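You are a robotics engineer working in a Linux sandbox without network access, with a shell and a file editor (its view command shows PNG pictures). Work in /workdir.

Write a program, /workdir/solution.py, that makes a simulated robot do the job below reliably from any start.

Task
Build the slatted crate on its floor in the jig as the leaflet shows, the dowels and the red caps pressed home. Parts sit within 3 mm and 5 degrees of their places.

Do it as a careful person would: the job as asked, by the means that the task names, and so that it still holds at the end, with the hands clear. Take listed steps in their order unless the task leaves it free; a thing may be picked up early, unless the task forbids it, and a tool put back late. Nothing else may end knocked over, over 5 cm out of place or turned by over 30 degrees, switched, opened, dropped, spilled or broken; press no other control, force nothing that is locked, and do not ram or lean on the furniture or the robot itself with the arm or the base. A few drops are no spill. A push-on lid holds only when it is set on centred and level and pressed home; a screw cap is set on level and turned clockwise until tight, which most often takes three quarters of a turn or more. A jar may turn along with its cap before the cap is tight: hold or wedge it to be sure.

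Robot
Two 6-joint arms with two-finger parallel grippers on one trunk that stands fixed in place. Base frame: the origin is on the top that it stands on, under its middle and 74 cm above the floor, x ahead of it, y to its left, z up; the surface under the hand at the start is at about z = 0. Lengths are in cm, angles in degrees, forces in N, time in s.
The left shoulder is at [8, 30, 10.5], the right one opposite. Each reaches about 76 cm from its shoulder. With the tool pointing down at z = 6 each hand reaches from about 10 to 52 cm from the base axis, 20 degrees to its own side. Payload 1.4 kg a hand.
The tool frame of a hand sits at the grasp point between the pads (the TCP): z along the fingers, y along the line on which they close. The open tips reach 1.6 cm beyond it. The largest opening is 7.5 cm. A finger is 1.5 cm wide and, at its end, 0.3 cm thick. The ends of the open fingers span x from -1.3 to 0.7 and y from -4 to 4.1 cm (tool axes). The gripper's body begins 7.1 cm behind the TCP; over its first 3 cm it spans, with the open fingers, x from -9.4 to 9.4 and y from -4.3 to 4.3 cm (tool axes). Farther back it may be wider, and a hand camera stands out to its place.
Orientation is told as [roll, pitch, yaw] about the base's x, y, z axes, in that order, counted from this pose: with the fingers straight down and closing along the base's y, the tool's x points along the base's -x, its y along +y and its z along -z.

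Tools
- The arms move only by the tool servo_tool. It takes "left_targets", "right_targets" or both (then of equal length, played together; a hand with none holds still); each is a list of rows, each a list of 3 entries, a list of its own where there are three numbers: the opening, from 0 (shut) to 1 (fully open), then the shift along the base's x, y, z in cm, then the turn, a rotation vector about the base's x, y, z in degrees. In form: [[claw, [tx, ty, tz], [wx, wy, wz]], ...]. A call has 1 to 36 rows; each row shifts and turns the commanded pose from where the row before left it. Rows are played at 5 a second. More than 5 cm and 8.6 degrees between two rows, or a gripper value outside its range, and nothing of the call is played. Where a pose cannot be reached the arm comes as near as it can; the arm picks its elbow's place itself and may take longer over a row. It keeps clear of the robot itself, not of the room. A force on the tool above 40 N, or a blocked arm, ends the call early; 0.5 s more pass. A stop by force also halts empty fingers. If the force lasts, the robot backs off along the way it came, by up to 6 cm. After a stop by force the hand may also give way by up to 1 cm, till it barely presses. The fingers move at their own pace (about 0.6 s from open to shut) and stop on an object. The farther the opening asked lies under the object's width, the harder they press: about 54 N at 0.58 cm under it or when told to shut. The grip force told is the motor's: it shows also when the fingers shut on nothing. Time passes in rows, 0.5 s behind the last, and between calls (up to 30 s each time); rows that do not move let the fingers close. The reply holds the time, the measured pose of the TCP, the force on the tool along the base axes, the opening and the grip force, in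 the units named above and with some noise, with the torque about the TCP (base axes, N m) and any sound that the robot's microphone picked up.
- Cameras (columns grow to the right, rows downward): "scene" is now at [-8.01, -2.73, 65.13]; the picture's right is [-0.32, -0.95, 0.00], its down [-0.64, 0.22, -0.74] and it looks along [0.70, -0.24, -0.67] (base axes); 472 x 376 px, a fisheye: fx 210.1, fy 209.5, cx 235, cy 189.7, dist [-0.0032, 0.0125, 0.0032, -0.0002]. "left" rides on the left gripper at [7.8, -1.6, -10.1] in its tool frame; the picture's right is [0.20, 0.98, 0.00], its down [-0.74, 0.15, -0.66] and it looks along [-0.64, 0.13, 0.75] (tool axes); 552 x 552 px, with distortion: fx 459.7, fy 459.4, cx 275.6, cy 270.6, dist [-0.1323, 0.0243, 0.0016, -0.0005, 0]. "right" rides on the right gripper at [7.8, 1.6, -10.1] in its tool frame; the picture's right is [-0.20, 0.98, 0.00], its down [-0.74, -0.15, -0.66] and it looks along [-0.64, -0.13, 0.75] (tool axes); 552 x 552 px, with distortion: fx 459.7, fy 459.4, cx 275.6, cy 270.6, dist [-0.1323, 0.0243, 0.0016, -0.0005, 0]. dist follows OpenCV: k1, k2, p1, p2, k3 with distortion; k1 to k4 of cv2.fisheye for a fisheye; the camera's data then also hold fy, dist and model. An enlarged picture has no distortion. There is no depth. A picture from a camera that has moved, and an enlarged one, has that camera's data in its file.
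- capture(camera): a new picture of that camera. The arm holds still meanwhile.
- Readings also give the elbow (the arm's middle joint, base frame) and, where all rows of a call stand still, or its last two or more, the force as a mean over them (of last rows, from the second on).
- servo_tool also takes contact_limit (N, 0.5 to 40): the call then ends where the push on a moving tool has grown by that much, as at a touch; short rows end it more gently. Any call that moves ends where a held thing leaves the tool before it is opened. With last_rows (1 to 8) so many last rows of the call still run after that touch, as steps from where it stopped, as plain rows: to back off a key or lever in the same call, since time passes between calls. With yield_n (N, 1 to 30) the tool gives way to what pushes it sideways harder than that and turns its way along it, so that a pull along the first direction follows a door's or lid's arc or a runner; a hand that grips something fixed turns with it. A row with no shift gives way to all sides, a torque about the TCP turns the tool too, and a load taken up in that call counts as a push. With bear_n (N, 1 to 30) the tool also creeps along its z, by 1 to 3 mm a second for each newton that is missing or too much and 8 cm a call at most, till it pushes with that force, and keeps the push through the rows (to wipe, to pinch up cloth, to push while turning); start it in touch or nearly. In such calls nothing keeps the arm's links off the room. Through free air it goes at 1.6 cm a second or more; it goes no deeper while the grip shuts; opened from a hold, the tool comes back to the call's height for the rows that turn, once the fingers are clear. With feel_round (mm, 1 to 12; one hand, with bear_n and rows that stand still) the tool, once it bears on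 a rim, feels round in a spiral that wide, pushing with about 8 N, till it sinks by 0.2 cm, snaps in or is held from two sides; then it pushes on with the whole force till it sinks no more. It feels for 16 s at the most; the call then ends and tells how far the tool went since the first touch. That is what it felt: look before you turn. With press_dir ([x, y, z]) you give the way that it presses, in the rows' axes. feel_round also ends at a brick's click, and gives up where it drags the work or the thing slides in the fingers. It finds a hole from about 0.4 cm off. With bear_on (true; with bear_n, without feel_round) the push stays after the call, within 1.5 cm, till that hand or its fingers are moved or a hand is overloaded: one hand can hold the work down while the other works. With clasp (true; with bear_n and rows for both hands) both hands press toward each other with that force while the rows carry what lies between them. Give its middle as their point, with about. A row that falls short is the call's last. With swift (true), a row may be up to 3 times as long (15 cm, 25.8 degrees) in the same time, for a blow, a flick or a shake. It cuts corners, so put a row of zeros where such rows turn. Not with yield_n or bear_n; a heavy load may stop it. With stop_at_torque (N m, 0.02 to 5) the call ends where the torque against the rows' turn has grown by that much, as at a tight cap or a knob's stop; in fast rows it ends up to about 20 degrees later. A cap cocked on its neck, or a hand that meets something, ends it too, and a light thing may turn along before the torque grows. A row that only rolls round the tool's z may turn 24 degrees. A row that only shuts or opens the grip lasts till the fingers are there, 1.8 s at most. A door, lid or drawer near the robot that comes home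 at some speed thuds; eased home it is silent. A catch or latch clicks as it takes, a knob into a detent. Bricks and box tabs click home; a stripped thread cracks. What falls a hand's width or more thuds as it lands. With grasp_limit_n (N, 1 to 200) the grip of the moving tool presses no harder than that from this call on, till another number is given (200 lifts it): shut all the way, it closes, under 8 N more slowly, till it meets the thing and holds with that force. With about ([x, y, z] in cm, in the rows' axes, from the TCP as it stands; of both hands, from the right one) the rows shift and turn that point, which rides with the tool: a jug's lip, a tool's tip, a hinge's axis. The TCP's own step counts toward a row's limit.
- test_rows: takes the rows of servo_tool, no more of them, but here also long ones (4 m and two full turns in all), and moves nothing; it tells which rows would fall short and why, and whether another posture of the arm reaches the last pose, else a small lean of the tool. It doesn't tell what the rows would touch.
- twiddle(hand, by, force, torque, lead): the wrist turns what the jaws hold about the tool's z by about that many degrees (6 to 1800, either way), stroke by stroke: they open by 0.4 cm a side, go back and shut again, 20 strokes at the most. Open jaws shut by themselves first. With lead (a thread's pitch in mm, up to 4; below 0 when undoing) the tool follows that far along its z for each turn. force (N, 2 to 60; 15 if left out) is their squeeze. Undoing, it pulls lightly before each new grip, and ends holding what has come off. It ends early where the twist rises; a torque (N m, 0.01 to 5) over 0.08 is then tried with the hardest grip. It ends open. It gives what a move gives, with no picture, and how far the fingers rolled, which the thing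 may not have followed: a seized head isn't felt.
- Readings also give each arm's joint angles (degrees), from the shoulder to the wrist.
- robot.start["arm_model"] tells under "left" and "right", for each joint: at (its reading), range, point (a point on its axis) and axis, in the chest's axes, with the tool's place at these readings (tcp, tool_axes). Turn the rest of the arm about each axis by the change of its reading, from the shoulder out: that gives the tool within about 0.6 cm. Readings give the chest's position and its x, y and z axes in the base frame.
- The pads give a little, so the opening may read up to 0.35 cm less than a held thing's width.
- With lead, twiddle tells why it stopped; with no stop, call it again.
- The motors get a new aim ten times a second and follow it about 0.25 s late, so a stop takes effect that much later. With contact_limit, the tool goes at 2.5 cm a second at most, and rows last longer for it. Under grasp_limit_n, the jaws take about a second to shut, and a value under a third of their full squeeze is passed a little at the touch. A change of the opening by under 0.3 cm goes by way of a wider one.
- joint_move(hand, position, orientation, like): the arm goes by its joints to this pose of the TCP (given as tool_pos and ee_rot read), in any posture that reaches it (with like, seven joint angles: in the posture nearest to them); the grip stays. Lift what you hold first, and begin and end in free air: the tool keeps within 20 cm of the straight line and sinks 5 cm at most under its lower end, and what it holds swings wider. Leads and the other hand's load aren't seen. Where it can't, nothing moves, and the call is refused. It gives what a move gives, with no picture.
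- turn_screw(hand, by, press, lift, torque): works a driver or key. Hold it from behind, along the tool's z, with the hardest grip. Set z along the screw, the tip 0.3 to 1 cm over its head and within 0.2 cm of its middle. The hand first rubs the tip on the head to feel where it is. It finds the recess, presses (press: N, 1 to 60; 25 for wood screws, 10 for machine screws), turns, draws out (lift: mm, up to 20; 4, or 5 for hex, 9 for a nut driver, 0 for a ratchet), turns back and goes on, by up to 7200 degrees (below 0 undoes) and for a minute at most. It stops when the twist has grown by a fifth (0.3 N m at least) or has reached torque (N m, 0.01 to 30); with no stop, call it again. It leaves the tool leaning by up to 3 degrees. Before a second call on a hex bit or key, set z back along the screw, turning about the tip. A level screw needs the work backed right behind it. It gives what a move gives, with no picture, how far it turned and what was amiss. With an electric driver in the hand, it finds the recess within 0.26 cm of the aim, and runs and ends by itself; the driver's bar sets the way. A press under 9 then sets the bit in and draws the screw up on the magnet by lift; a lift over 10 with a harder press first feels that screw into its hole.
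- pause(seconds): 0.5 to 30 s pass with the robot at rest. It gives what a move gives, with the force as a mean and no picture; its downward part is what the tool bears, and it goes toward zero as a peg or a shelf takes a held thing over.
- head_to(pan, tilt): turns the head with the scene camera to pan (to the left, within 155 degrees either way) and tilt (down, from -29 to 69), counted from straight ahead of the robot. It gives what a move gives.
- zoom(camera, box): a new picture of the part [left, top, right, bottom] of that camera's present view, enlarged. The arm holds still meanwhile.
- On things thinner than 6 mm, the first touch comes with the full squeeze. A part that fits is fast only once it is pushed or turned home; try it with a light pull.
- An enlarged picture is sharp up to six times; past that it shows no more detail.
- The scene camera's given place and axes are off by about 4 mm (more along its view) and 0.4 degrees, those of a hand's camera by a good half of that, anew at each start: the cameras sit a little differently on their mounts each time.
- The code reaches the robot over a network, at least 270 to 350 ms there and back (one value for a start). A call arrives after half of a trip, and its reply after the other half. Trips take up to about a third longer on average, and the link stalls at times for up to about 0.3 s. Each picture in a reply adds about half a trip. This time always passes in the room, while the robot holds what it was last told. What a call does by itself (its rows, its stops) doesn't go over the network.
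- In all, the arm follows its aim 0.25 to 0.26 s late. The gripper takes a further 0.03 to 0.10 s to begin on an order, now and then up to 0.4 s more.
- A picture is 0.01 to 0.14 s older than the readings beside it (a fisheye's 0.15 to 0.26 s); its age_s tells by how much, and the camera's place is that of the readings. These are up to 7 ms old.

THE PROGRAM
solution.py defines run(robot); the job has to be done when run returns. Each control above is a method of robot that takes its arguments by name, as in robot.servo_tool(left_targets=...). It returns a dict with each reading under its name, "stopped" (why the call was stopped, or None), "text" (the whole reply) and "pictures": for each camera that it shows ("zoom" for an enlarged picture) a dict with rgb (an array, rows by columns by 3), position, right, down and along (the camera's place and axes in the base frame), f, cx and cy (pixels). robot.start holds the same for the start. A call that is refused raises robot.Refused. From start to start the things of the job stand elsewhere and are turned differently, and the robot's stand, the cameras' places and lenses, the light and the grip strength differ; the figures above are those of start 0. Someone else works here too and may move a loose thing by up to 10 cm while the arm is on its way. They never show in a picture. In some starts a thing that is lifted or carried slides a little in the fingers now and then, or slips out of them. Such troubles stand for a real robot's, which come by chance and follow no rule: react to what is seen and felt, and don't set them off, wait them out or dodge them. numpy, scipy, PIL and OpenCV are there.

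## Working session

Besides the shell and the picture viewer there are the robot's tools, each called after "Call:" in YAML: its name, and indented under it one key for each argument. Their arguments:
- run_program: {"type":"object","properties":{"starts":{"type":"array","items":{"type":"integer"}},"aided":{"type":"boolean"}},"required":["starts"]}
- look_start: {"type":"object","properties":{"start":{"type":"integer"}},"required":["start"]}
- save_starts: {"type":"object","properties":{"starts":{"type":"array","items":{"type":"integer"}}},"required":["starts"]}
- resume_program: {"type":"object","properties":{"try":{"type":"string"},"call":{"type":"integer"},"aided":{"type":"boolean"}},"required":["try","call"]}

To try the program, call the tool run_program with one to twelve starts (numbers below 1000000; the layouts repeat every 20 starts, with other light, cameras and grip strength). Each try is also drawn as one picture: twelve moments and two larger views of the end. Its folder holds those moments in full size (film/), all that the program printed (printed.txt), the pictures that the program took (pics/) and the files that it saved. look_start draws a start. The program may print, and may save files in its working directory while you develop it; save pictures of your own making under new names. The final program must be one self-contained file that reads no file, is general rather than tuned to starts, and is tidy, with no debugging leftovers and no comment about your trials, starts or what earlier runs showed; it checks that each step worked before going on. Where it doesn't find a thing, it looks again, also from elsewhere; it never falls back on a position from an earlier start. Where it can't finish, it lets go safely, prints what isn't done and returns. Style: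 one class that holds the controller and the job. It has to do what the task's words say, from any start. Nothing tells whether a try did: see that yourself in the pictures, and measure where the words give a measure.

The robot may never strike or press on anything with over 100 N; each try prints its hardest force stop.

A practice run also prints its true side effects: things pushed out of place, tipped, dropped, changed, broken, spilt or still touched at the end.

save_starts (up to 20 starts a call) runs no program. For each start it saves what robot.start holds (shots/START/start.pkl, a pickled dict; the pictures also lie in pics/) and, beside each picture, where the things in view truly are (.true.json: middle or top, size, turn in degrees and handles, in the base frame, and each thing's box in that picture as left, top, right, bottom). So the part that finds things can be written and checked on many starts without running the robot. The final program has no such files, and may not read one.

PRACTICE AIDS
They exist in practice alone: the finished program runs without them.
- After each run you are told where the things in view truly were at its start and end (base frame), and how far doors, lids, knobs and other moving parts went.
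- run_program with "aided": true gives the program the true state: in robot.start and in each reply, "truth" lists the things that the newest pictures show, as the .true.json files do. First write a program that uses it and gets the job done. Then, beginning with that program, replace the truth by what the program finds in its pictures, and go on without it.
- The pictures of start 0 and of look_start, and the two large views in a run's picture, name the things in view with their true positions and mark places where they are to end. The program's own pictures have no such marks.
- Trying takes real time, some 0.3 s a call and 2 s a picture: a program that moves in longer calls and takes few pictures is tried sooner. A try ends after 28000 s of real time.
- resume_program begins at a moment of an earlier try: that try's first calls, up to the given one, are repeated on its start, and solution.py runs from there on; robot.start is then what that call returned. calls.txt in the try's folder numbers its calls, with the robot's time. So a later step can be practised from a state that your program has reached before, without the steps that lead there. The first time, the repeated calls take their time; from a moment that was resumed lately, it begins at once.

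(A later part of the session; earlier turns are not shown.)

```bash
            arm.camera.table = table_tint(fresh)
            self.take_stock(chart, views, fresh)
            self.park(arm)
        self.search(chart, views)
        self.chart_surroundings(views)

    def find_floor(self, sweeps):
        for views in sweeps + [[self.scene_view(np.array([35.0, y, 2]), 24)] for y in (-25, 25)]:
            chart = new_chart()
            for view in views:
                add_to_chart(chart, view)
            T = chart_floor(chart)
            if T is not None:
                self.floor = self.new_thing("floor", T, (1.5, 1.5, 0.02), (0.002, 0.002, 2 * DEG))
                if self.sight(self.scene_view(T[:3, 3], 20), self.floor, 0.4):
                    break
                self.things.pop()
        else:
            raise RuntimeError("the crate's floor is nowhere to be seen")
        self.floor.fitted = True
        centre = self.floor.T[:3, 3]
        for aside in (-45 * DEG, 45 * DEG):
            self.turn_head(heading(centre + 13 * EX) + aside, 55 * DEG)
            self.study(self.zoom(centre - self.head.wide_view.told[:3, 3], 55))

    def calibrate(self, arm):
        """Looks at the table from postures that differ in every joint."""
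        views = []
        for swing, out, height, yaw, pitch in ((40, 30, 22, 0, 18), (60, 24, 20, 55, 8), (20, 22, 20, 70, 10),
                                               (-5, 20, 20, -75, 5), (10, 33, 21, -45, 22), (-45, 17, 20, 10, -3)):
            swing, yaw = -SIDE[arm.hand] * DEG * np.array([swing, swing + yaw])
            T = aimed(carry(hinge(2, swing, FOOT[arm.hand]), (out, 0, height)), yaw, pitch * DEG)
            self.travel(arm, joints_for(arm.hand, T).clip(JOINT_MIN + 5 * DEG, JOINT_MAX - 5 * DEG))
            view = self.hand_view(arm)
            self.sight_fingers(view, arm)
            for thing in sorted(self.things, key=lambda thing: size(project(view, thing.T[:3, 3]) - (276, 170))):
                if thing.shape.edges:
                    self.sight(view, thing, 0.45)
            view.T = self.where(arm.camera)
            views.append(view)
        return views

    def take_stock(self, chart, views, fresh=()):
        """Charts fresh pictures, and enters the wanted parts that the chart shows and a picture confirms."""
        for view in fresh:
            add_to_chart(chart, view, rods="dowel" in self.wanting())
            views.append(view)
        scenes = [view for view in views if view.camera is self.head.camera]
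        for kind, T in chart_bars(chart) + chart_caps(chart):
            ends = carry(T, np.outer((-1, 0, 1), SHAPES[kind].reach * EX))
            taken = [clearance(placed(thing.shape.solid, self.where(thing)), balls_at(ends + 0.6 * EZ, 0.0))
                     for thing in self.things]
            if kind in self.wanting() and min(taken) > 0.6:
                thing = self.new_thing(kind, T, (0.5, 0.5, 0.01), (0.001, 0.001, 2 * DEG))
                verdicts = [self.sight(view, thing, 0.4) for view in scenes]
                if verdicts.count(False) > verdicts.count(True):
                    self.things.pop()

    def find_rack(self, chart, arm):
        """Enters the dowels, if this hand sees all four from the side where the chart suggests the rack."""
        T, score = chart_rack(chart)
        if score < 0.2:
            return []
        feet = carry(T, np.outer(RACK_HOLES, EX) + RACK_FOOT * EZ)
        if not self.post(arm, np.r_[feet + 4 * EZ, feet + 13 * EZ], (28, 36), (25, 35, 45), heading(T[:3, 0])):
            return []
        view = self.study(self.hand_view(arm))
        add_to_chart(chart, view, rods=True)
        T = chart_rack(chart)[0]
        dowels = [self.new_thing("dowel", pose(p=carry(T, (x, 0, RACK_FOOT))), (0.4, 0.4, 0.02), (0.03, 0.03, 0))
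                  for x in RACK_HOLES]
        if sum(bool(self.sight(view, dowel, 0.35)) for dowel in dowels) < 3:
            del self.things[-len(dowels):]
            return [view]
        self.study(self.scene_view(T[:3, 3] + 7 * EZ, 16))
        T[:2, 3] = np.mean([carry(dowel.T, 2 * EZ) for dowel in dowels], 0)[:2]
        self.add_fixture(T, [RACK_BOX])
        return [view]

    def add_fixture(self, T, boxes):
        self.fixtures += [grown(placed(block(*box), T), 0.1) for box in boxes]
        self.furniture = np.concatenate([self.furniture] + [carry_balls(T, box_balls(*box)) for box in boxes])

    def nearest_arms(self, point):
        return sorted(self.arms.values(), key=lambda arm: size(point - FOOT[arm.hand]))

    def search(self, chart, views):
        """Looks with the hands for what is still wanted: at stray holes, then where the chart is blank."""
        looked = []
        for attempt in range(14):
            if not self.wanting():
                return
            rack = chart_rack(chart)[0]
            if "dowel" in self.wanting() and rack is not None and attempt % 3 == 0:
                arm = self.nearest_arms(rack[:3, 3])[attempt % 2]
                self.park(self.arms[OTHER[arm.hand]])
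                views += self.find_rack(chart, arm)
                continue
            spots = lattice((0, -80, 1), (62, 80, 1), 4)
            known = KDTree(np.concatenate([carry(self.where(t), t.shape.balls[:, :3])[:, :2] for t in self.things]))
            leads = np.array([hole for hole in chart_holes(chart) if known.query(hole[:2])[0] > 1.5] + [(-99, 0, 0)])
            blank = np.isnan(read_chart(chart.tint, spots[:, None] + lattice((-4, -4, 0), (4, 4, 0), 2))[..., 0])
            worth = (size(spots[:, None] - leads).min(1) < 3.2) + blank.mean(1) - size(spots - self.floor.T[:3, 3]) / 60
            worth -= sum(3 * (size(spots - spot) < 12) for spot in looked)
            worth -= sum(3 * (size(spots - foot) < 9) for foot in (*FOOT.values(), np.zeros(3)))
            looked.append(spots[worth.argmax()])
            for arm in self.nearest_arms(looked[-1]):
                self.park(self.arms[OTHER[arm.hand]])
                if self.post(arm, looked[-1] + lattice((-6, -6, 0), (6, 6, 0), 4), crosswise=heading(looked[-1])):
                    self.take_stock(chart, views, [self.study(self.hand_view(arm))])
                    break
        if self.wanting():
            raise RuntimeError("parts are missing: " + ", ".join(sorted(self.wanting())))

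    def chart_surroundings(self, views):
        """Notes what else stands on the table, and where there is bare table to put a part down."""
        self.add_fixture(self.floor.T, JIG_BOXES)
        known = [grown(placed(thing.shape.solid, thing.T), 0.5) for thing in self.things]
        chart = new_chart()
        for view in views:
            add_to_chart(chart, view, known + [grown(solid, 0.5) for solid in self.fixtures[1:]])
        balls = chart_clutter(chart)
        parts = np.concatenate([carry(thing.T, thing.shape.balls[:, :3]) for thing in self.things])
        near = KDTree(np.r_[parts[:, :2], self.furniture[:, :2]])
        self.clutter = balls[(near.query(balls[:, :2])[0] > 2.3) & (balls[:, 0] > -6)]
        spots = lattice((-4, -90, 0), (66, 90, 0), 1.0)
        bare = has_colour(read_chart(chart.tint, spots), "table") | (near.query(spots[:, :2])[0] < 3.5)
        self.unsafe = spots[~ndimage.binary_closing(bare.reshape(71, -1), iterations=2).ravel()]

EOF
cat > src/n_handle.py <<'EOF'
    # ------------------------------------------------------------ picking up and putting down

    def way_out(self, hand, T, moves, gap, balls, margin):
        """The first of these moves (inward, up) that takes the tool clear from a pose; the pose it ends in."""
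        inward = unit((FOOT[hand] - T[:3, 3]) * [1, 1, 0])
        for back, up, tilt in moves:
            end = pose(turn(np.cross(EZ, inward) * tilt * DEG) @ T[:3, :3], T[:3, 3] + back * inward + up * EZ)
            if self.posture(hand, end, [gap], balls, margin) is not None and all(
                    self.posture(hand, U, [gap], balls, 0.15) is not None for U in straight(T, end, 1.2)[:-1]):
                return end
        return None

    def plan_pick(self, hand, thing, hold, scene, skews=(0,)):
        """The cheapest way for an arm to get this hold on a thing where it lies, or None."""
        shape, options = thing.shape, []
        for cost, T in grasps(shape, self.where(thing), hold, skews):
            q = self.posture(hand, T, [], None)
            if q is not None:
                options.append((cost + strain(q) / 2, T))
        width = width_of(shape)
        for cost, T in sorted(options, key=lambda entry: entry[0]):
            if self.posture(hand, T, [width], scene.others, 0.25) is None:
                continue
            across = np.abs(T[:3, 1] @ self.where(thing)[:3, :3])
            gaps = [7.0] if shape.reach and across[0] > 0.1 else [3.6] if across[2] > 0.07 else [4.4, 3.6]
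            for gap in gaps:
                if self.posture(hand, T, [gap], scene.all, 0.25) is not None:
                    above = self.way_out(hand, T, APPROACHES, gap, scene.all, 1.1)
                    lifts = [(0, RACK_TOP + 0.6 - self.where(thing)[2, 3], 0)] if shape.name == "dowel" else APPROACHES
                    lift = None if above is None else self.way_out(hand, T, lifts, width, scene.others, 0.3)
                    if lift is not None:
                        return Record(cost=cost, arm=self.arms[hand], thing=thing, gap=gap, above=above, lift=lift, grasp=T)
        return None

    def plan_place(self, hand, shape, hold, goal, balls):
        """The best pose like the goal at which an arm with this hold can work, with its cost; or None."""
        options = []
        for T in alike(shape, goal.T):
            postures = [self.posture(hand, shifted(T, rise * EZ) @ hold, [], None) for rise in goal.rises]
            if all(q is not None for q in postures):
                options.append((max(strain(q) for q in postures), T, postures))
        for cost, T, postures in sorted(options, key=lambda entry: entry[0]):
            if all(self.room(hand, q, width_of(shape) + extra, balls) > 0.2 for q in postures for extra in (0, 1)):
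                return cost, T
        return None

    def plan_fetch(self, things, goal=None, skews=(0,), hands=tuple(SIDE)):
        """The cheapest pick of one of these things; with a goal, one whose hold also serves there."""
        best = None
        for thing in things:
            scene = Record(all=self.obstacles(), others=self.obstacles(thing))
            for hand, (cost, hold) in itertools.product(hands, holds(thing.shape)):
                if size(self.where(thing)[:3, 3] - FOOT[hand]) > 74 or (best and cost >= best.cost):
                    continue
                place = self.plan_place(hand, thing.shape, hold, goal, scene.others) if goal else (0.0,)
                if place is None or (best and cost + place[0] >= best.cost):
                    continue
                pick = self.plan_pick(hand, thing, hold, scene, skews)
                if pick is not None:
                    pick.cost += cost + place[0]
                    best = pick if best is None or pick.cost < best.cost else best
        return best

    def loosen_lying(self, thing, shift, angle):
        if thing.shape.name == "dowel":
            self.loosen(thing, (shift / 5, shift / 5, 0), (angle, angle, 0))
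        else:
            self.loosen(thing, (shift, shift, 0), (0, 0, angle), axes=self.where(thing)[:3, :3].T)

    def pick(self, plan):
        """Looks at the thing from close by, grips it, lifts it, and sees how it lies in the fingers."""
        arm, thing = plan.arm, plan.thing
        planned = self.where(thing)
        self.make_way(arm, [joints_for(arm.hand, T) for T in (plan.above, plan.grasp, plan.lift)])
        self.travel(arm, joints_for(arm.hand, plan.above), plan.gap)
        view = self.hand_view(arm)
        self.study(view, thing)
        self.loosen_lying(thing, 0.15, DEG)
        seen = self.sight(view, thing, 0.35)
        if not seen:
            self.loosen_lying(thing, 0.6, 3 * DEG)
            seen = self.sight(view, thing, 0.4) or self.sight(self.scene_view(planned[:3, 3], 15), thing, 0.4)
        if not seen:
            thing.missed = True
            raise RuntimeError(f"the {thing.shape.name} isn't where it was")
        change = self.where(thing) @ inverse(planned)
        if size((change @ plan.grasp - plan.grasp)[:3, 3]) > 1.0:
            raise RuntimeError(f"the {thing.shape.name} has moved")
        grasp = change @ plan.grasp
        self.glide(arm, straight(change @ plan.above, grasp, 2.0)[0])
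        self.glide(arm, grasp)
        self.settle(arm, grasp, [EZ], 0.07)
        self.grip(arm, thing)
        self.glide(arm, shifted(self.where(arm), (plan.lift - plan.grasp)[:3, 3] * 0.5), 0.6)
        self.glide(arm, change @ plan.lift)
        self.check_load(arm)

    def grip(self, arm, thing):
        """Shuts the fingers on a thing, which centres it between the pads and squares it to them."""
        self.set_fingers(arm, 0.0)
        if abs(arm.gap + 0.12 - width_of(thing.shape)) > 0.3:
            self.set_fingers(arm, 0.0)
        if abs(arm.gap + 0.12 - width_of(thing.shape)) > 0.3:
            thing.missed = True
            raise RuntimeError(f"the fingers didn't close on the {thing.shape.name}")
        tool = self.where(arm)
        T = inverse(tool) @ self.where(thing)
        across = T[:3, 1] * np.sign(T[1, 1]) if thing.shape.reach else unit(EY - T[:3, 2] * T[1, 2])
        axis = np.cross(across, EY)
        pivot = EZ + across * ((T[:3, 3] - EZ) @ across)
        R = turn(unit(axis) * math.asin(size(axis)))
        T = pose(R, pivot * [1, 0, 1] - R @ pivot) @ T
        self.attach(thing, arm, tool @ T, 0.03, 0.7 * DEG)
        arm.load = thing
        self.loosen_load(arm, 0.12, 1.5 * DEG)

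    def loosen_load(self, arm, shift, angle):
        """A held thing can slide along the pads and turn about the line between them."""
        self.loosen(arm.load, (shift, 0.003, shift), (angle / 15, angle, angle / 15), axes=arm.load.T[:3, :3].T)

    def check_load(self, arm):
        """Makes sure that the hand still has its load and finds its pose in the fingers; returns the picture."""
        thing = arm.load
        if arm.gap < width_of(thing.shape) - 0.5:
            raise RuntimeError(f"the {thing.shape.name} slipped out of the fingers")
        view = self.hand_view(arm)
        for shift, angle in ((0.03, 0.4), (0.4, 4), (1.2, 12)):
            self.loosen_load(arm, shift, angle * DEG)
            if self.sight(view, thing, 0.3) is not False:
                return view
        raise RuntimeError(f"the {thing.shape.name} lies askew in the fingers")

    def release(self, arm, parent, T, shift, angle):
        """Opens the fingers a little; the thing is then expected at the pose T."""
        thing, arm.load = arm.load, None
        self.attach(thing, parent, T, shift, angle)
        self.set_fingers(arm, width_of(thing.shape) + 1.0)

    def withdraw(self, arm):
        """Opens the fingers as far as there is room and takes the hand straight out from the work."""
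        balls, q, T = self.obstacles(), self.true_joints(arm), self.where(arm)
        gap = max((arm.opening, 3.8, 4.6), key=lambda gap: round(self.room(arm.hand, q, gap, balls), 1) + gap / 100)
        if gap > arm.opening + 0.3:
            self.set_fingers(arm, gap)
        for margin in (1.0, 0.3):
            out = self.way_out(arm.hand, T, APPROACHES, arm.opening, balls, margin)
            if out is not None:
                break
        else:
            out = tool_pose(arm.hand, q + DETOURS[0])
        self.make_way(arm, [joints_for(arm.hand, out)])
        self.glide(arm, out, 1.2, learn=False)

    def fetch(self, kind, goal):
        """Gets a part of this kind in hand, held so that it can go to the goal, by way of the table if need be."""
        for _ in range(4):
            plan = self.plan_fetch(self.loose(kind), goal) or self.plan_fetch(self.loose(kind))
            plan = plan or self.plan_fetch(self.loose(kind), skews=(-32, -20, 20, 32))
            if plan is None:
                raise RuntimeError(f"no {kind} can be reached")
            self.pick(plan)
            if self.plan_place(plan.arm.hand, plan.thing.shape, inverse(plan.thing.T), goal, self.obstacles()):
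                return plan.arm
            self.set_down(plan.arm, goal)
        raise RuntimeError(f"no hold on the {kind} serves")

    def bare_spots(self, shape):
        """Poses in which a part can lie on the bare table with room round it."""
        balls = self.obstacles()
        taken = KDTree(np.r_[balls[balls[:, 2] < 8, :2], self.unsafe[:, :2]])
        line = np.outer(np.linspace(-1, 1, 9), (shape.reach + 0.8) * EX)
        spots, found = lattice((9, -66, 0), (54, 66, 0), 3.0) - shape.hull[:, 2].min() * EZ, []
        for yaw in np.arange(0, 180, 22.5 if shape.reach else 180) * DEG:
            room = taken.query((spots[:, None] + carry(hinge(2, yaw), line))[..., :2])[0].min(1)
            found += [(max(0.0, 5.5 - r), hinge(2, yaw, p)) for p, r in zip(spots, room) if r > 3.4]
        return found

    def set_down(self, arm, goal=None):
        """Lays the load on the table, where possible so that it can be picked from there for the goal."""
        thing, hand, balls = arm.load, arm.hand, self.obstacles()
        taker = self.nearest_arms(goal.T[:3, 3])[0].hand if goal else hand
        held, best, tried = thing.T, None, 0

        def rank(entry):
            p = entry[1][:3, 3]
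            radial = abs(unit(p - FOOT[taker]) @ entry[1][:3, 0])
            return 3 * entry[0] + abs(size(p - FOOT[taker]) - 34) + abs(size(p - FOOT[hand]) - 36) / 2 - 6 * radial

        for _, spot in sorted(self.bare_spots(thing.shape), key=rank):
            place = self.plan_place(hand, thing.shape, inverse(held), Record(T=spot, rises=(4.5, 0.3)), balls)
            if place is None:
                continue
            thing.parent, thing.T, arm.load = None, spot, None
            plan = goal and self.plan_fetch([thing], goal)
            thing.parent, thing.T, arm.load = arm, held, thing
            cost, tried = plan.cost if plan else 99, tried + 1
            best = (cost, place[1]) if best is None or cost < best[0] else best
            if goal is None or best[0] < 2 + tried / 3 or tried > 30:
                break
        if best is None:
            raise RuntimeError(f"there is no room to put the {thing.shape.name} down")
        spot = best[1]
        self.make_way(arm, [joints_for(hand, spot @ inverse(held))])
        self.travel(arm, joints_for(hand, shifted(spot, 4.5 * EZ) @ inverse(held)))
        self.study(self.check_load(arm), thing)
        self.glide(arm, shifted(spot, 0.08 * EZ) @ inverse(thing.T), 0.8, learn=False)
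        self.release(arm, None, spot, (0.3, 0.3, 0.01), (0.001, 0.001, 2 * DEG))
        self.withdraw(arm)
        self.study(self.hand_view(arm))

EOF
cat > src/p_job.py <<'EOF'
    # ------------------------------------------------------------ fitting the parts

    def on_floor(self, point):
        return carry(self.floor.T, point)

    def dowel_top(self, socket):
        return carry(self.where(self.dowels[socket]), DOWEL_LENGTH * EZ)

    def disturb(self, sockets, lean):
        """After a touch the floor may have shifted in the jig, and these dowels may lean otherwise."""
        self.loosen(self.floor, (0.03, 0.03, 0), (0, 0, 0.15 * DEG))
        for socket, dowel in self.dowels.items():
            angle = lean if socket in sockets else lean / 2
            self.loosen(dowel, 0, (angle, angle, 0))
        for thing in self.things:
            if thing.parent is self.floor and thing.shape.reach:
                shift = 0.02 + lean * thing.T[2, 3] / 2
                self.loosen(thing, (shift, shift, 0), (0, 0, shift / thing.shape.reach))

    def bring(self, arm, goal, points):
        """Carries the load over its goal and posts the other hand to watch these points; returns the pose chosen."""
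        thing = arm.load
        place = self.plan_place(arm.hand, thing.shape, inverse(thing.T), goal, self.obstacles())
        if place is None:
            raise RuntimeError(f"the hold on the {thing.shape.name} doesn't serve")
        postures = [joints_for(arm.hand, shifted(place[1], rise * EZ) @ inverse(thing.T)) for rise in goal.rises]
        self.make_way(arm, postures)
        self.travel(arm, postures[0])
        self.watcher = self.arms[OTHER[arm.hand]]
        if not self.post(self.watcher, points, (24, 30, 37, 46), (12, 22, 34), heading(points.mean(0) + 9 * EX)):
            self.watcher = None
        self.loosen_load(arm, 0.1, DEG)
        self.watch(arm)
        return place[1]

    def watch(self, arm):
        """Sees the load and the work under it with every camera that is in place."""
        self.study(self.check_load(arm), arm.load)
        if self.watcher:
            self.study(self.hand_view(self.watcher))
        self.study(self.scene_view((2 * self.where(arm.load)[:3, 3] + self.on_floor(5 * EZ)) / 3, 15))

    def steer(self, arm, T, points, pace=0.5):
        """Takes the load to a pose, with most care for these points of it."""
        tool = T @ inverse(arm.load.T)
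        self.glide(arm, tool, pace)
        self.settle(arm, tool, carry(arm.load.T, points))

    def line_up(self, arm, wanted, point, tolerance):
        """Steers and watches in turn until a point of the load is straight over the place it has in wanted()."""
        for attempt in range(6):
            self.steer(arm, wanted(), [point])
            self.watch(arm)
            miss = carry(self.where(arm.load), point) - carry(wanted(), point)
            self.say("  line_up", miss * 10)  #DEV
            if size(miss * [1, 1, 0.5]) < tolerance * (1 + attempt / 6):
                return
        raise RuntimeError(f"the {arm.load.shape.name} won't line up")

    def lower(self, arm, depth):
        """Feeds the load straight down; returns the replies' text and how far it stayed behind."""
        T = shifted(self.where(arm), -depth * EZ)
        text = self.glide(arm, T, 0.25, learn=False)
        self.say("  lower", depth, (self.where(arm) - T)[:3, 3] * 10, self.reading[arm.hand + "_wrist_force"])  #DEV
        return text, self.where(arm)[2, 3] - T[2, 3]

    def press(self, arm):
        """Pushes the load down harder and harder, each joint giving its share, until it snaps in. Then eases off."""
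        hand, start = arm.hand, arm.q.copy()
        links = link_poses(hand, start)
        lever = levers(hand, links, links[6][:3, 3])
        sinking = joints_for(hand, shifted(links[6], -0.1 * EZ)) - start
        lag = np.where(np.abs(sinking) > 0.02 * DEG, arm.lag[(sinking > 0).astype(int), range(6)], arm.lag.mean(0))
        snapped, rest = False, start
        for force in (8, 13, 17, 21, 25, 29, 33):
            snapped = "snap" in self.play(arm, [tool_pose(hand, rest + lag + force * lever / STIFFNESS)])
            sunk = links[6][2, 3] - tool_pose(hand, arm.q)[2, 3]
            rest = start + sinking * sunk / 0.1
            self.say("  press", force, snapped, (tool_pose(hand, arm.q) - links[6])[:3, 3] * 10, self.reading[hand + "_wrist_force"], (arm.q - rest) / DEG)  #DEV
            if snapped or sunk > 1.2:
                break
        self.play(arm, [tool_pose(hand, rest + arm.lag.mean(0))])
        return snapped

    def socket_goal(self, socket):
        return Record(T=pose(p=self.on_floor(SOCKETS[socket])), rises=(1.2, -DOWEL_DEPTH - 0.3))

    def stand_dowel(self, arm, socket):
        """Slides the held dowel into a socket of the floor, as far as it goes without force."""
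        goal = self.socket_goal(socket)
        self.bring(arm, goal, goal.T[:3, 3] + lattice((-1.5, -1.5, 0), (1.5, 1.5, 6), 3))
        for _ in range(3):
            T = self.where(arm.load)
            self.line_up(arm, lambda: upright(T, self.on_floor(SOCKETS[socket] + HOVER * EZ)), np.zeros(3), 0.06)
            if self.lower(arm, HOVER + 0.5)[1] < 0.25:
                self.study(self.check_load(arm), arm.load)
                foot = carry(inverse(self.floor.T), self.where(arm.load)[:3, 3]) - SOCKETS[socket]
                if foot[2] < -0.2 and size(foot[:2]) < 0.3:
                    self.lower(arm, DOWEL_DEPTH - SNAP_TRAVEL - 0.05 + foot[2])
                    return
            self.glide(arm, shifted(self.where(arm), 0.8 * EZ), 0.4, learn=False)
            self.disturb([], 0)
            self.loosen_load(arm, 0.1, 2 * DEG)
            self.watch(arm)
        raise RuntimeError("the dowel won't go into its hole")

    def leave_dowel(self, arm, socket, depth):
        """Sets the held dowel upright in its socket, lets go, and sees that it stands."""
        dowel = arm.load
        self.disturb([], 0)
        self.loosen_load(arm, 0.15, 2 * DEG)
        self.watch(arm)
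        foot = self.on_floor(SOCKETS[socket] - depth * EZ)
        T = upright(self.where(dowel), foot)
        self.glide(arm, shifted(T, (self.where(dowel)[2, 3] - foot[2]) * EZ) @ inverse(dowel.T), 0.3, learn=False)
        self.release(arm, self.floor, T, (0.03, 0.03, 0.03 if dowel.fitted else 0.1), (1.5 * DEG, 1.5 * DEG, 0))
        self.withdraw(arm)
        self.disturb([], 0)
        self.study(self.hand_view(arm))

    def fit_dowel(self, socket):
        """Gets a dowel into this socket, by way of another socket if no arm reaches both, and presses it home."""
        goal = self.socket_goal(socket)
        for _ in range(5):
            spare = self.loose("dowel")
            standing = [dowel for dowel in spare if dowel.parent is self.floor]
            there = [dowel for dowel in standing if size(dowel.T[:2, 3] - SOCKETS[socket, :2]) < 1]
            target, plan = socket, self.plan_fetch(there or standing or spare, goal)
            if plan is None and not standing:
                free = [k for k in range(len(SOCKETS)) if k not in self.dowels and k != socket]
                plans = [(k, self.plan_fetch(spare, self.socket_goal(k))) for k in free]
                target, plan = min(plans + [(socket, None)], key=lambda entry: entry[1].cost if entry[1] else 99)
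            if plan is None:
                raise RuntimeError("no dowel can be brought to its hole")
            arm, dowel = plan.arm, plan.thing
            self.pick(plan, lift=not there)
            if not there:
                self.stand_dowel(arm, target)
            if target == socket and (there or self.where(arm)[2, 2] < -math.cos(23 * DEG)):
                dowel.fitted = self.press(arm)
            if dowel.fitted:
                self.dowels[socket] = dowel
            self.leave_dowel(arm, target, DOWEL_DEPTH - (0 if dowel.fitted else SNAP_TRAVEL))
            if dowel.fitted:
                return
        raise RuntimeError("the dowel won't snap in")

    def fit_bar(self, kind, sockets, layer):
        """Threads a bar on two dowels, one end after the other, sets them upright with it and lets it down."""
        shape = SHAPES[kind]
        mouths = self.on_floor(SOCKETS[list(sockets)] + DOWEL_TOP * EZ)
        depth = DOWEL_TOP - layer * SLAT_THICK
        goal = Record(T=bar_pose(shape, *mouths, 1), rises=(1.2, -min(2.0, depth - 0.1)))
        arm = self.fetch(kind, goal)
        bar = arm.load
        self.study(self.scene_view(self.on_floor(6 * EZ), 16))
        over = self.bring(arm, goal, (mouths[:, None] + lattice((-1, -1, -3), (1, 1, 2), 2.5)).reshape(-1, 3))
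        ends = np.sign((mouths - over[:3, 3]) @ over[:3, 0])
        self.thread(arm, dict(zip(ends, sockets)))
        level = bar_pose(shape, *self.on_floor(SOCKETS[list(sockets)] + DOWEL_TOP * EZ), ends[0])
        balls, sunk = self.obstacles(), min(1.0, depth - 0.1)
        holes = np.outer((-1, 1), shape.reach * EX)
        self.steer(arm, shifted(level, -sunk * EZ), holes, 0.3)
        while sunk + 0.5 < min(depth, LOWEST_HOLD) and self.posture(
                arm.hand, shifted(level, -(sunk + 0.5) * EZ) @ inverse(bar.T), (2.4, 3.4), balls, 0.4) is not None:
            sunk += 0.5
        self.glide(arm, shifted(level, -sunk * EZ) @ inverse(bar.T), 0.6, learn=False)
        bar.fitted = True
        self.release(arm, self.floor, shifted(level, -depth * EZ), (0.08, 0.08, 0.02), (0.002, 0.002, 0.4 * DEG))
        self.withdraw(arm)
        self.disturb(sockets, DEG)
        self.study(self.hand_view(self.watcher or arm))

    def thread(self, arm, socket_at):
        """Gets the tops of two dowels into the holes of the held bar; socket_at names the socket for each end."""
        bar, shape = arm.load, arm.load.shape

        def hole(end):
            return np.array([end * shape.reach, 0, -SLAT_THICK / 2])

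        def tilted(end, here, there):
            return bar_pose(shape, self.dowel_top(socket_at[end]) + here * EZ,
                            self.dowel_top(socket_at[-end]) + there * EZ, end)

        def entered(end):
            miss = carry(self.where(bar), hole(end)) - self.dowel_top(socket_at[end])
            self.say("  entered", end, miss * 10)  #DEV
            return miss[2] < -0.2 and size(miss[:2]) < 0.3

        def ease(end):
            q = joints_for(arm.hand, tilted(end, HOVER, 2 * HOVER + BITE) @ inverse(bar.T))
            return -9 if q is None else min(joint_room(q), 6 * DEG) - carry(bar.T, hole(end))[0] * 1e-4

        first = max(socket_at, key=ease)
        for _ in range(4):
            self.line_up(arm, lambda: tilted(first, HOVER, 2 * HOVER + BITE), hole(first), 0.07)
            self.lower(arm, HOVER + BITE)
            self.disturb([socket_at[first]], 0.4 * DEG)
            self.loosen_load(arm, 0.03, 1.5 * DEG)
            self.study(self.check_load(arm), bar)
            if entered(first):
                self.disturb([socket_at[first]], 0.4 * DEG)
                self.loosen(self.dowels[socket_at[first]], 0, (1.5 * DEG, 1.5 * DEG, 0))
                self.line_up(arm, lambda: tilted(-first, HOVER, -BITE), hole(-first), 0.08)
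                self.glide(arm, tilted(-first, -BITE, -BITE - 0.15) @ inverse(bar.T), 0.25, learn=False)
                self.disturb(socket_at.values(), 0.5 * DEG)
                self.loosen_load(arm, 0.03, 1.5 * DEG)
                self.watch(arm)
                if entered(first) and entered(-first):
                    return
            self.glide(arm, shifted(self.where(arm), (BITE + 0.7) * EZ), 0.3, learn=False)
            self.disturb(socket_at.values(), DEG)
            self.loosen_load(arm, 0.1, 2 * DEG)
            self.watch(arm)
        raise RuntimeError(f"the {shape.name} won't go on its dowels")

    def fit_cap(self, socket):
        """Sets a cap on its dowel and presses it home."""
        dowel = self.dowels[socket]
        goal = Record(T=pose(p=self.dowel_top(socket)), rises=(1.2, 0.15 - CAP_DEPTH))
        arm = self.fetch("cap", goal)
        cap = arm.load
        self.bring(arm, goal, goal.T[:3, 3] + lattice((-1.5, -1.5, -1), (1.5, 1.5, 1.5), 1.5))
        for _ in range(4):
            T = self.where(cap)
            self.line_up(arm, lambda: upright(T, self.dowel_top(socket) + HOVER * EZ), np.zeros(3), 0.07)
            if self.lower(arm, HOVER + 0.55)[1] < 0.28:
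                self.lower(arm, self.where(cap)[2, 3] - self.dowel_top(socket)[2] + CAP_DEPTH - SNAP_TRAVEL)
                break
            self.glide(arm, shifted(self.where(arm), 0.8 * EZ), 0.4, learn=False)
            self.disturb([socket], 0.5 * DEG)
            self.loosen_load(arm, 0.1, 3 * DEG)
            self.watch(arm)
        else:
            raise RuntimeError("the cap won't go on its dowel")
        if not (self.press(arm) or self.press(arm)):
            raise RuntimeError("the cap won't snap on")
        cap.fitted, self.caps[socket] = True, cap
        T = self.where(cap)
        self.glide(arm, shifted(self.where(arm), (self.on_floor(SOCKETS[socket]) - T[:3, 3]) * [1, 1, 0]), 0.3, learn=False)
        self.release(arm, dowel, self.where(dowel) @ pose(p=(DOWEL_LENGTH - CAP_DEPTH) * EZ), 0.03, 0.5 * DEG)
        self.withdraw(arm)
        self.disturb([socket], DEG)
        self.study(self.hand_view(arm))

    # ------------------------------------------------------------ the job

    def steps(self):
        """The leaflet's steps: what to call, with which arguments, and how many parts are fitted after it."""
        rack = np.mean([dowel.T[:3, 3] for dowel in self.loose("dowel")], 0)
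        near = FOOT[self.nearest_arms(rack)[0].hand]
        order = sorted(range(len(SOCKETS)), key=lambda k: -size(self.on_floor(SOCKETS[k]) - near))
        steps = [("a dowel", self.fit_dowel, (k,)) for k in order]
        for layer, kind in enumerate(LAYERS):
            sides = SHORT_SIDES if layer % 2 else LONG_SIDES
            steps += [(f"a {kind} bar of layer {layer + 1}", self.fit_bar, (kind, side, layer)) for side in sides]
        return steps + [("a cap", self.fit_cap, (k,)) for k in range(len(SOCKETS))]

    def build(self):
        self.survey()
        self.todo = self.steps()
        self.work()

    def work(self):
        while self.todo:
            name, step, arguments = self.todo[0]
            step(*arguments)
            self.todo.pop(0)
        for arm in self.arms.values():
            self.park(arm)
        self.study(self.scene_view(self.on_floor(6 * EZ), 16))


def run(robot):
    CrateBuilder(robot).build()
EOF
python - <<'EOF'
s=open('/workdir/src/k_model.py').read()
s=s.replace("\n\nclass CrateBuilder","""APPROACHES = [(0, 6.5, 0), (0, 5, 0), (1.5, 5.5, 6), (3, 5, 0), (2, 5, 12), (5, 3, 0), (0, 3.5, 0), (4, 4, 8)]
HOVER, BITE, LOWEST_HOLD = 0.3, 0.45, 6.2


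class CrateBuilder""",1)
s=s.replace("        self.spare = None\n","        self.unsafe = None\n        self.watcher = None\n")
open('/workdir/src/k_model.py','w').write(s)
s=open('/workdir/src/n_handle.py').read()
s=s.replace("def pick(self, plan):","def pick(self, plan, lift=True):").replace('''        self.glide(arm, shifted(self.where(arm), (plan.lift - plan.grasp)[:3, 3] * 0.5), 0.6)
        self.glide(arm, change @ plan.lift)
        self.check_load(arm)
''','''        if lift:
            self.glide(arm, change @ plan.lift, 0.8)
            self.check_load(arm)
''')
open('/workdir/src/n_handle.py','w').write(s)
EOF
cat > src/z_dev.py <<'EOF'


import pickle, time, traceback, os, sys
KIND={'long drilled slat':'long','short drilled slat':'short','green slat':'green','crate handle':'handle','corner dowel':'dowel','dowel cap':'cap'}
RESUME=None
STOP_AFTER=99
class Dev(CrateBuilder):
    def __init__(self,robot,out='log.txt'):
        self.n=0; self.log=[]; self.moves=[]; self.views=[]; self.out=open(out,'w') if isinstance(out,str) else out; self.t0=time.time(); self.truth=None; self.npic=0
        self.log.append((0,'start',{},self.strip(robot.start),None)); super().__init__(robot)
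    def strip(self,r):
        r=dict(r); r['pictures']={c:{k:v for k,v in p.items() if k!='rgb'} for c,p in r.get('pictures',{}).items()}; return r
    def say(self,*a):
        with np.printoptions(precision=1,suppress=True,linewidth=220): print(self.n,*a,file=self.out); self.out.flush()
    def ask(self,control,**kw):
        r=super().ask(control,**kw); self.n+=1; self.log.append((self.n,control,kw,self.strip(r),None)); self.npic+=len(r.get('pictures',{}))
        if r.get('pictures'): self.truth=r.get('truth')
        extra=[l for l in r['text'].split('\n') if l and not l.startswith(('left_','right_','time_s','chest','head pan','left joints allow','right joints allow','taken')) and 'times; it has' not in l]
        if extra: self.say('   !',extra)
        return r
    def adopt(self,picture,camera):
        v=super().adopt(picture,camera); v.n=self.n; v.truth=self.truth; v.name=camera.parent.hand or 'scene'; self.views.append((self.n,self.npic-1,v.name,v.fits)); return v
    def errors(self,truth):
        o=[]; E={}
        for t in self.things:
            c=carry(self.where(t),(t.shape.hull.min(0)+t.shape.hull.max(0))/2); C=[c-x['centre'] for x in truth or [] if KIND.get(x['name'])==t.shape.name]
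            if C and size(min(C,key=size))<2.5: E[id(t)]=(t,min(C,key=size))
        return E
    def study(self,view,*done):
        super().study(view,*done); E=self.errors(view.truth); ix={id(t):i for i,t in enumerate(self.things)}
        self.say('    v',view.n,view.name[0],' '.join(f"{t.shape.name[0]}{ix.get(id(t),'?')}:{f.support*100:.0f}"+(f"/{f.surprise:.0f}" if f.surprise>8 else '')+('' if s else f'X{len(f.marks)}') for t,Y,f,s in view.fits),'|',' '.join(f"{t.shape.name[0]}{ix[id(t)]}{np.round(e*10).astype(int).tolist()}".replace(' ','') for t,e in E.values() if t.parent is not None and (t.parent.hand or not t.shape.reach)))
        return view
    def snapshot(self):
        d={k:v for k,v in self.__dict__.items() if k not in('robot','out','log','moves','views','t0','n','npic','todo','truth')}
        d['reading']=self.strip(self.reading); d['todo']=[(a,b.__name__,c) for a,b,c in self.todo]
        w=self.head.wide_view; self.head.wide_view=Record(**{**w.__dict__,'rgb':np.zeros(w.rgb.shape[:2]+(0,)),'tones':None})
        S=[t.shape for t in self.things]
        for t in self.things: t.shape=t.shape.name
        s=pickle.dumps(d); self.head.wide_view=w
        for t,x in zip(self.things,S): t.shape=x
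        return s
    def restore(self,s):
        d=pickle.loads(s); d['todo']=[(a,getattr(self,b),c) for a,b,c in d['todo']]; self.__dict__.update(d)
        for t in self.things: t.shape=SHAPES[t.shape]
    def save(self):
        pickle.dump(self.log,open('log.pkl','wb')); pickle.dump(self.moves,open('moves.pkl','wb'))
        pickle.dump([(n,k,c,[(t.shape.name,Y@small(f.step),f.marks[:,:3].astype(np.float32),f.hits.astype(np.float16),s,Y) for t,Y,f,s in F]) for n,k,c,F in self.views],open('views.pkl','wb'))
    def checkpoint(self):
        open(f'state{self.n}.pkl','wb').write(self.snapshot())
def _wrap(name,fmt=None,cp=False):
    f=getattr(CrateBuilder,name)
    def g(self,*a,**k):
        if cp:
            self.checkpoint()
            if 20-len(self.todo)>=STOP_AFTER: raise KeyboardInterrupt
        if fmt: self.say(name,*fmt(self,*a))
        t=time.time(); r=f(self,*a,**k)
        if not fmt and time.time()-t>4: self.say('   slow',name,round(time.time()-t))
        return r
    g.__name__=name; setattr(Dev,name,g)
for _n in ('fit_dowel','fit_bar','fit_cap'): _wrap(_n,lambda s,*a:(a,'=== t',s.reading['time_s'],'real',round(time.time()-s.t0)),True)
_wrap('pick',lambda s,p,*a:(p.arm.hand,p.thing.shape.name,s.where(p.thing)[:3,3],'cost',round(p.cost,1),'gap',p.gap,'at',(inverse(s.where(p.thing))@p.grasp)[:3,3],'pitch/roll',np.degrees(np.arcsin(-p.grasp[2,:2])),'q',np.round(joints_for(p.arm.hand,p.grasp)/DEG)))
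for _n in ('set_down','stand_dowel','thread'): _wrap(_n,lambda s,a,*r:(a.hand,))
for _n in ('route','plan_fetch','viewpoint'): _wrap(_n)
def run(robot):
    d=Dev(robot); msg='done'
    try:
        if RESUME:
            import base64,zlib; d.restore(zlib.decompress(base64.b64decode(RESUME))); d.work()
        else: d.build()
    except BaseException as e: d.say(traceback.format_exc()); msg='FAIL '+repr(e)
    finally: d.save()
    print(msg,'calls',d.n,'pics',d.npic,'real',round(time.time()-d.t0),'cpu',round(time.process_time()),'left',len(getattr(d,'todo',[])))
EOF
cat > mk.py <<'EOF'
import sys,glob,base64,zlib
s=''.join(open(f).read() for f in sorted(glob.glob('/workdir/src/[a-w]_*.py')))
if 'final' in sys.argv: s=''.join(l for l in s.splitlines(True) if '#DEV' not in l)
else:
    s+=open('/workdir/src/z_dev.py').read()
    for a in sys.argv[1:]:
        if a.endswith('.pkl'): s=s.replace('RESUME=None','RESUME=%r'%base64.b64encode(zlib.compress(open(a,'rb').read())))
        elif a.isdigit(): s=s.replace('STOP_AFTER=99','STOP_AFTER='+a)
        else: s+=open(a).read()
compile(s,'s','exec'); open('/workdir/solution.py','w').write(s); print(len(s.splitlines()),'lines')
EOF
python mk.py 0; cat > t1.py <<'EOF'
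from c3 import *
b,L,P=offline('010_start1'); b.moves=[]
def ask(control,**kw):
    r=dict(b.reading)
    for h,a in b.arms.items():
        r[h+'_tool_pos']=a.command[:3,3]; r[h+'_ee_rot']=Rotation.from_matrix((a.command@POINT_DOWN)[:3,:3]).as_euler('xyz',degrees=True)
    rows=list(kw.values())[0]; print(len(rows),max(size(np.array(x[1])) for x in rows).round(1),max(size(np.array(x[2])) for x in rows).round(1),end='; ')
    r['stopped']=None; r['text']=''; b.reading=r; return r
b.ask=ask
for hand,arm in b.arms.items():
    T=b.where(arm); b.glide(arm, aimed(T[:3, 3] + 11 * EZ, heading(T[:3, 3] - FOOT[hand]), 30 * DEG), 1.5, learn=False); b.park(arm)
b.sight_fingers=lambda *a:0
def hv(arm): print(arm.q/DEG,b.where(arm)[:3,3],b.room(arm.hand,arm.q,7.5,b.obstacles())); return Record()
b.hand_view=hv; t=time.time()
b.travel(arm,TURNED_IN); b.calibrate(arm); b.park(arm); print(time.time()-t)
t=time.time(); print(b.viewpoint(arm,lattice((30,-30,4),(45,-30,13),4),(28,36),(25,35,45),0)/DEG,time.time()-t)
EOF
python t1.py
```

```text
2056 lines
10 1.4 4.2; 24 3.7 6.4; 10 1.6 4.7; 23 3.7 6.6; 36 3.7 5.4; 4 3.4 3.6; 8 3.5 3.3; [40.21  2.29 79.4  80.11 89.3   0.71] [ 28.59 -10.69  21.99] 2.9701950766508176
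15 0.9 6.3; [ 64.    -3.77  89.73  83.23  83.06 -51.64] [18.8  -7.16 20.03] 4.4689699230047335
9 3.4 4.9; [ 23.23  -9.1   94.32  82.47  80.11 -66.95] [ 29.64 -21.07  20.2 ] 3.880567740090523
29 0.6 6.5; [-12.97 -11.95  97.05  83.21  95.31  67.87] [ 29.68 -32.8   20.14] 3.938857810364482
11 1.7 6.1; [ 13.     8.41  75.18  80.38 106.85  44.92] [ 38.76 -24.37  21.02] 1.7369850143986465
11 3.6 2.0; [-42.85  -8.4   95.53  83.25  89.7   -8.34] [ 21.79 -45.37  19.33] 2.527443296524331
16 4.0 6.7; 0.3162877559661865
[ 26.66  -6.69  95.94  82.42 113.6   58.24] 0.038280487060546875
```

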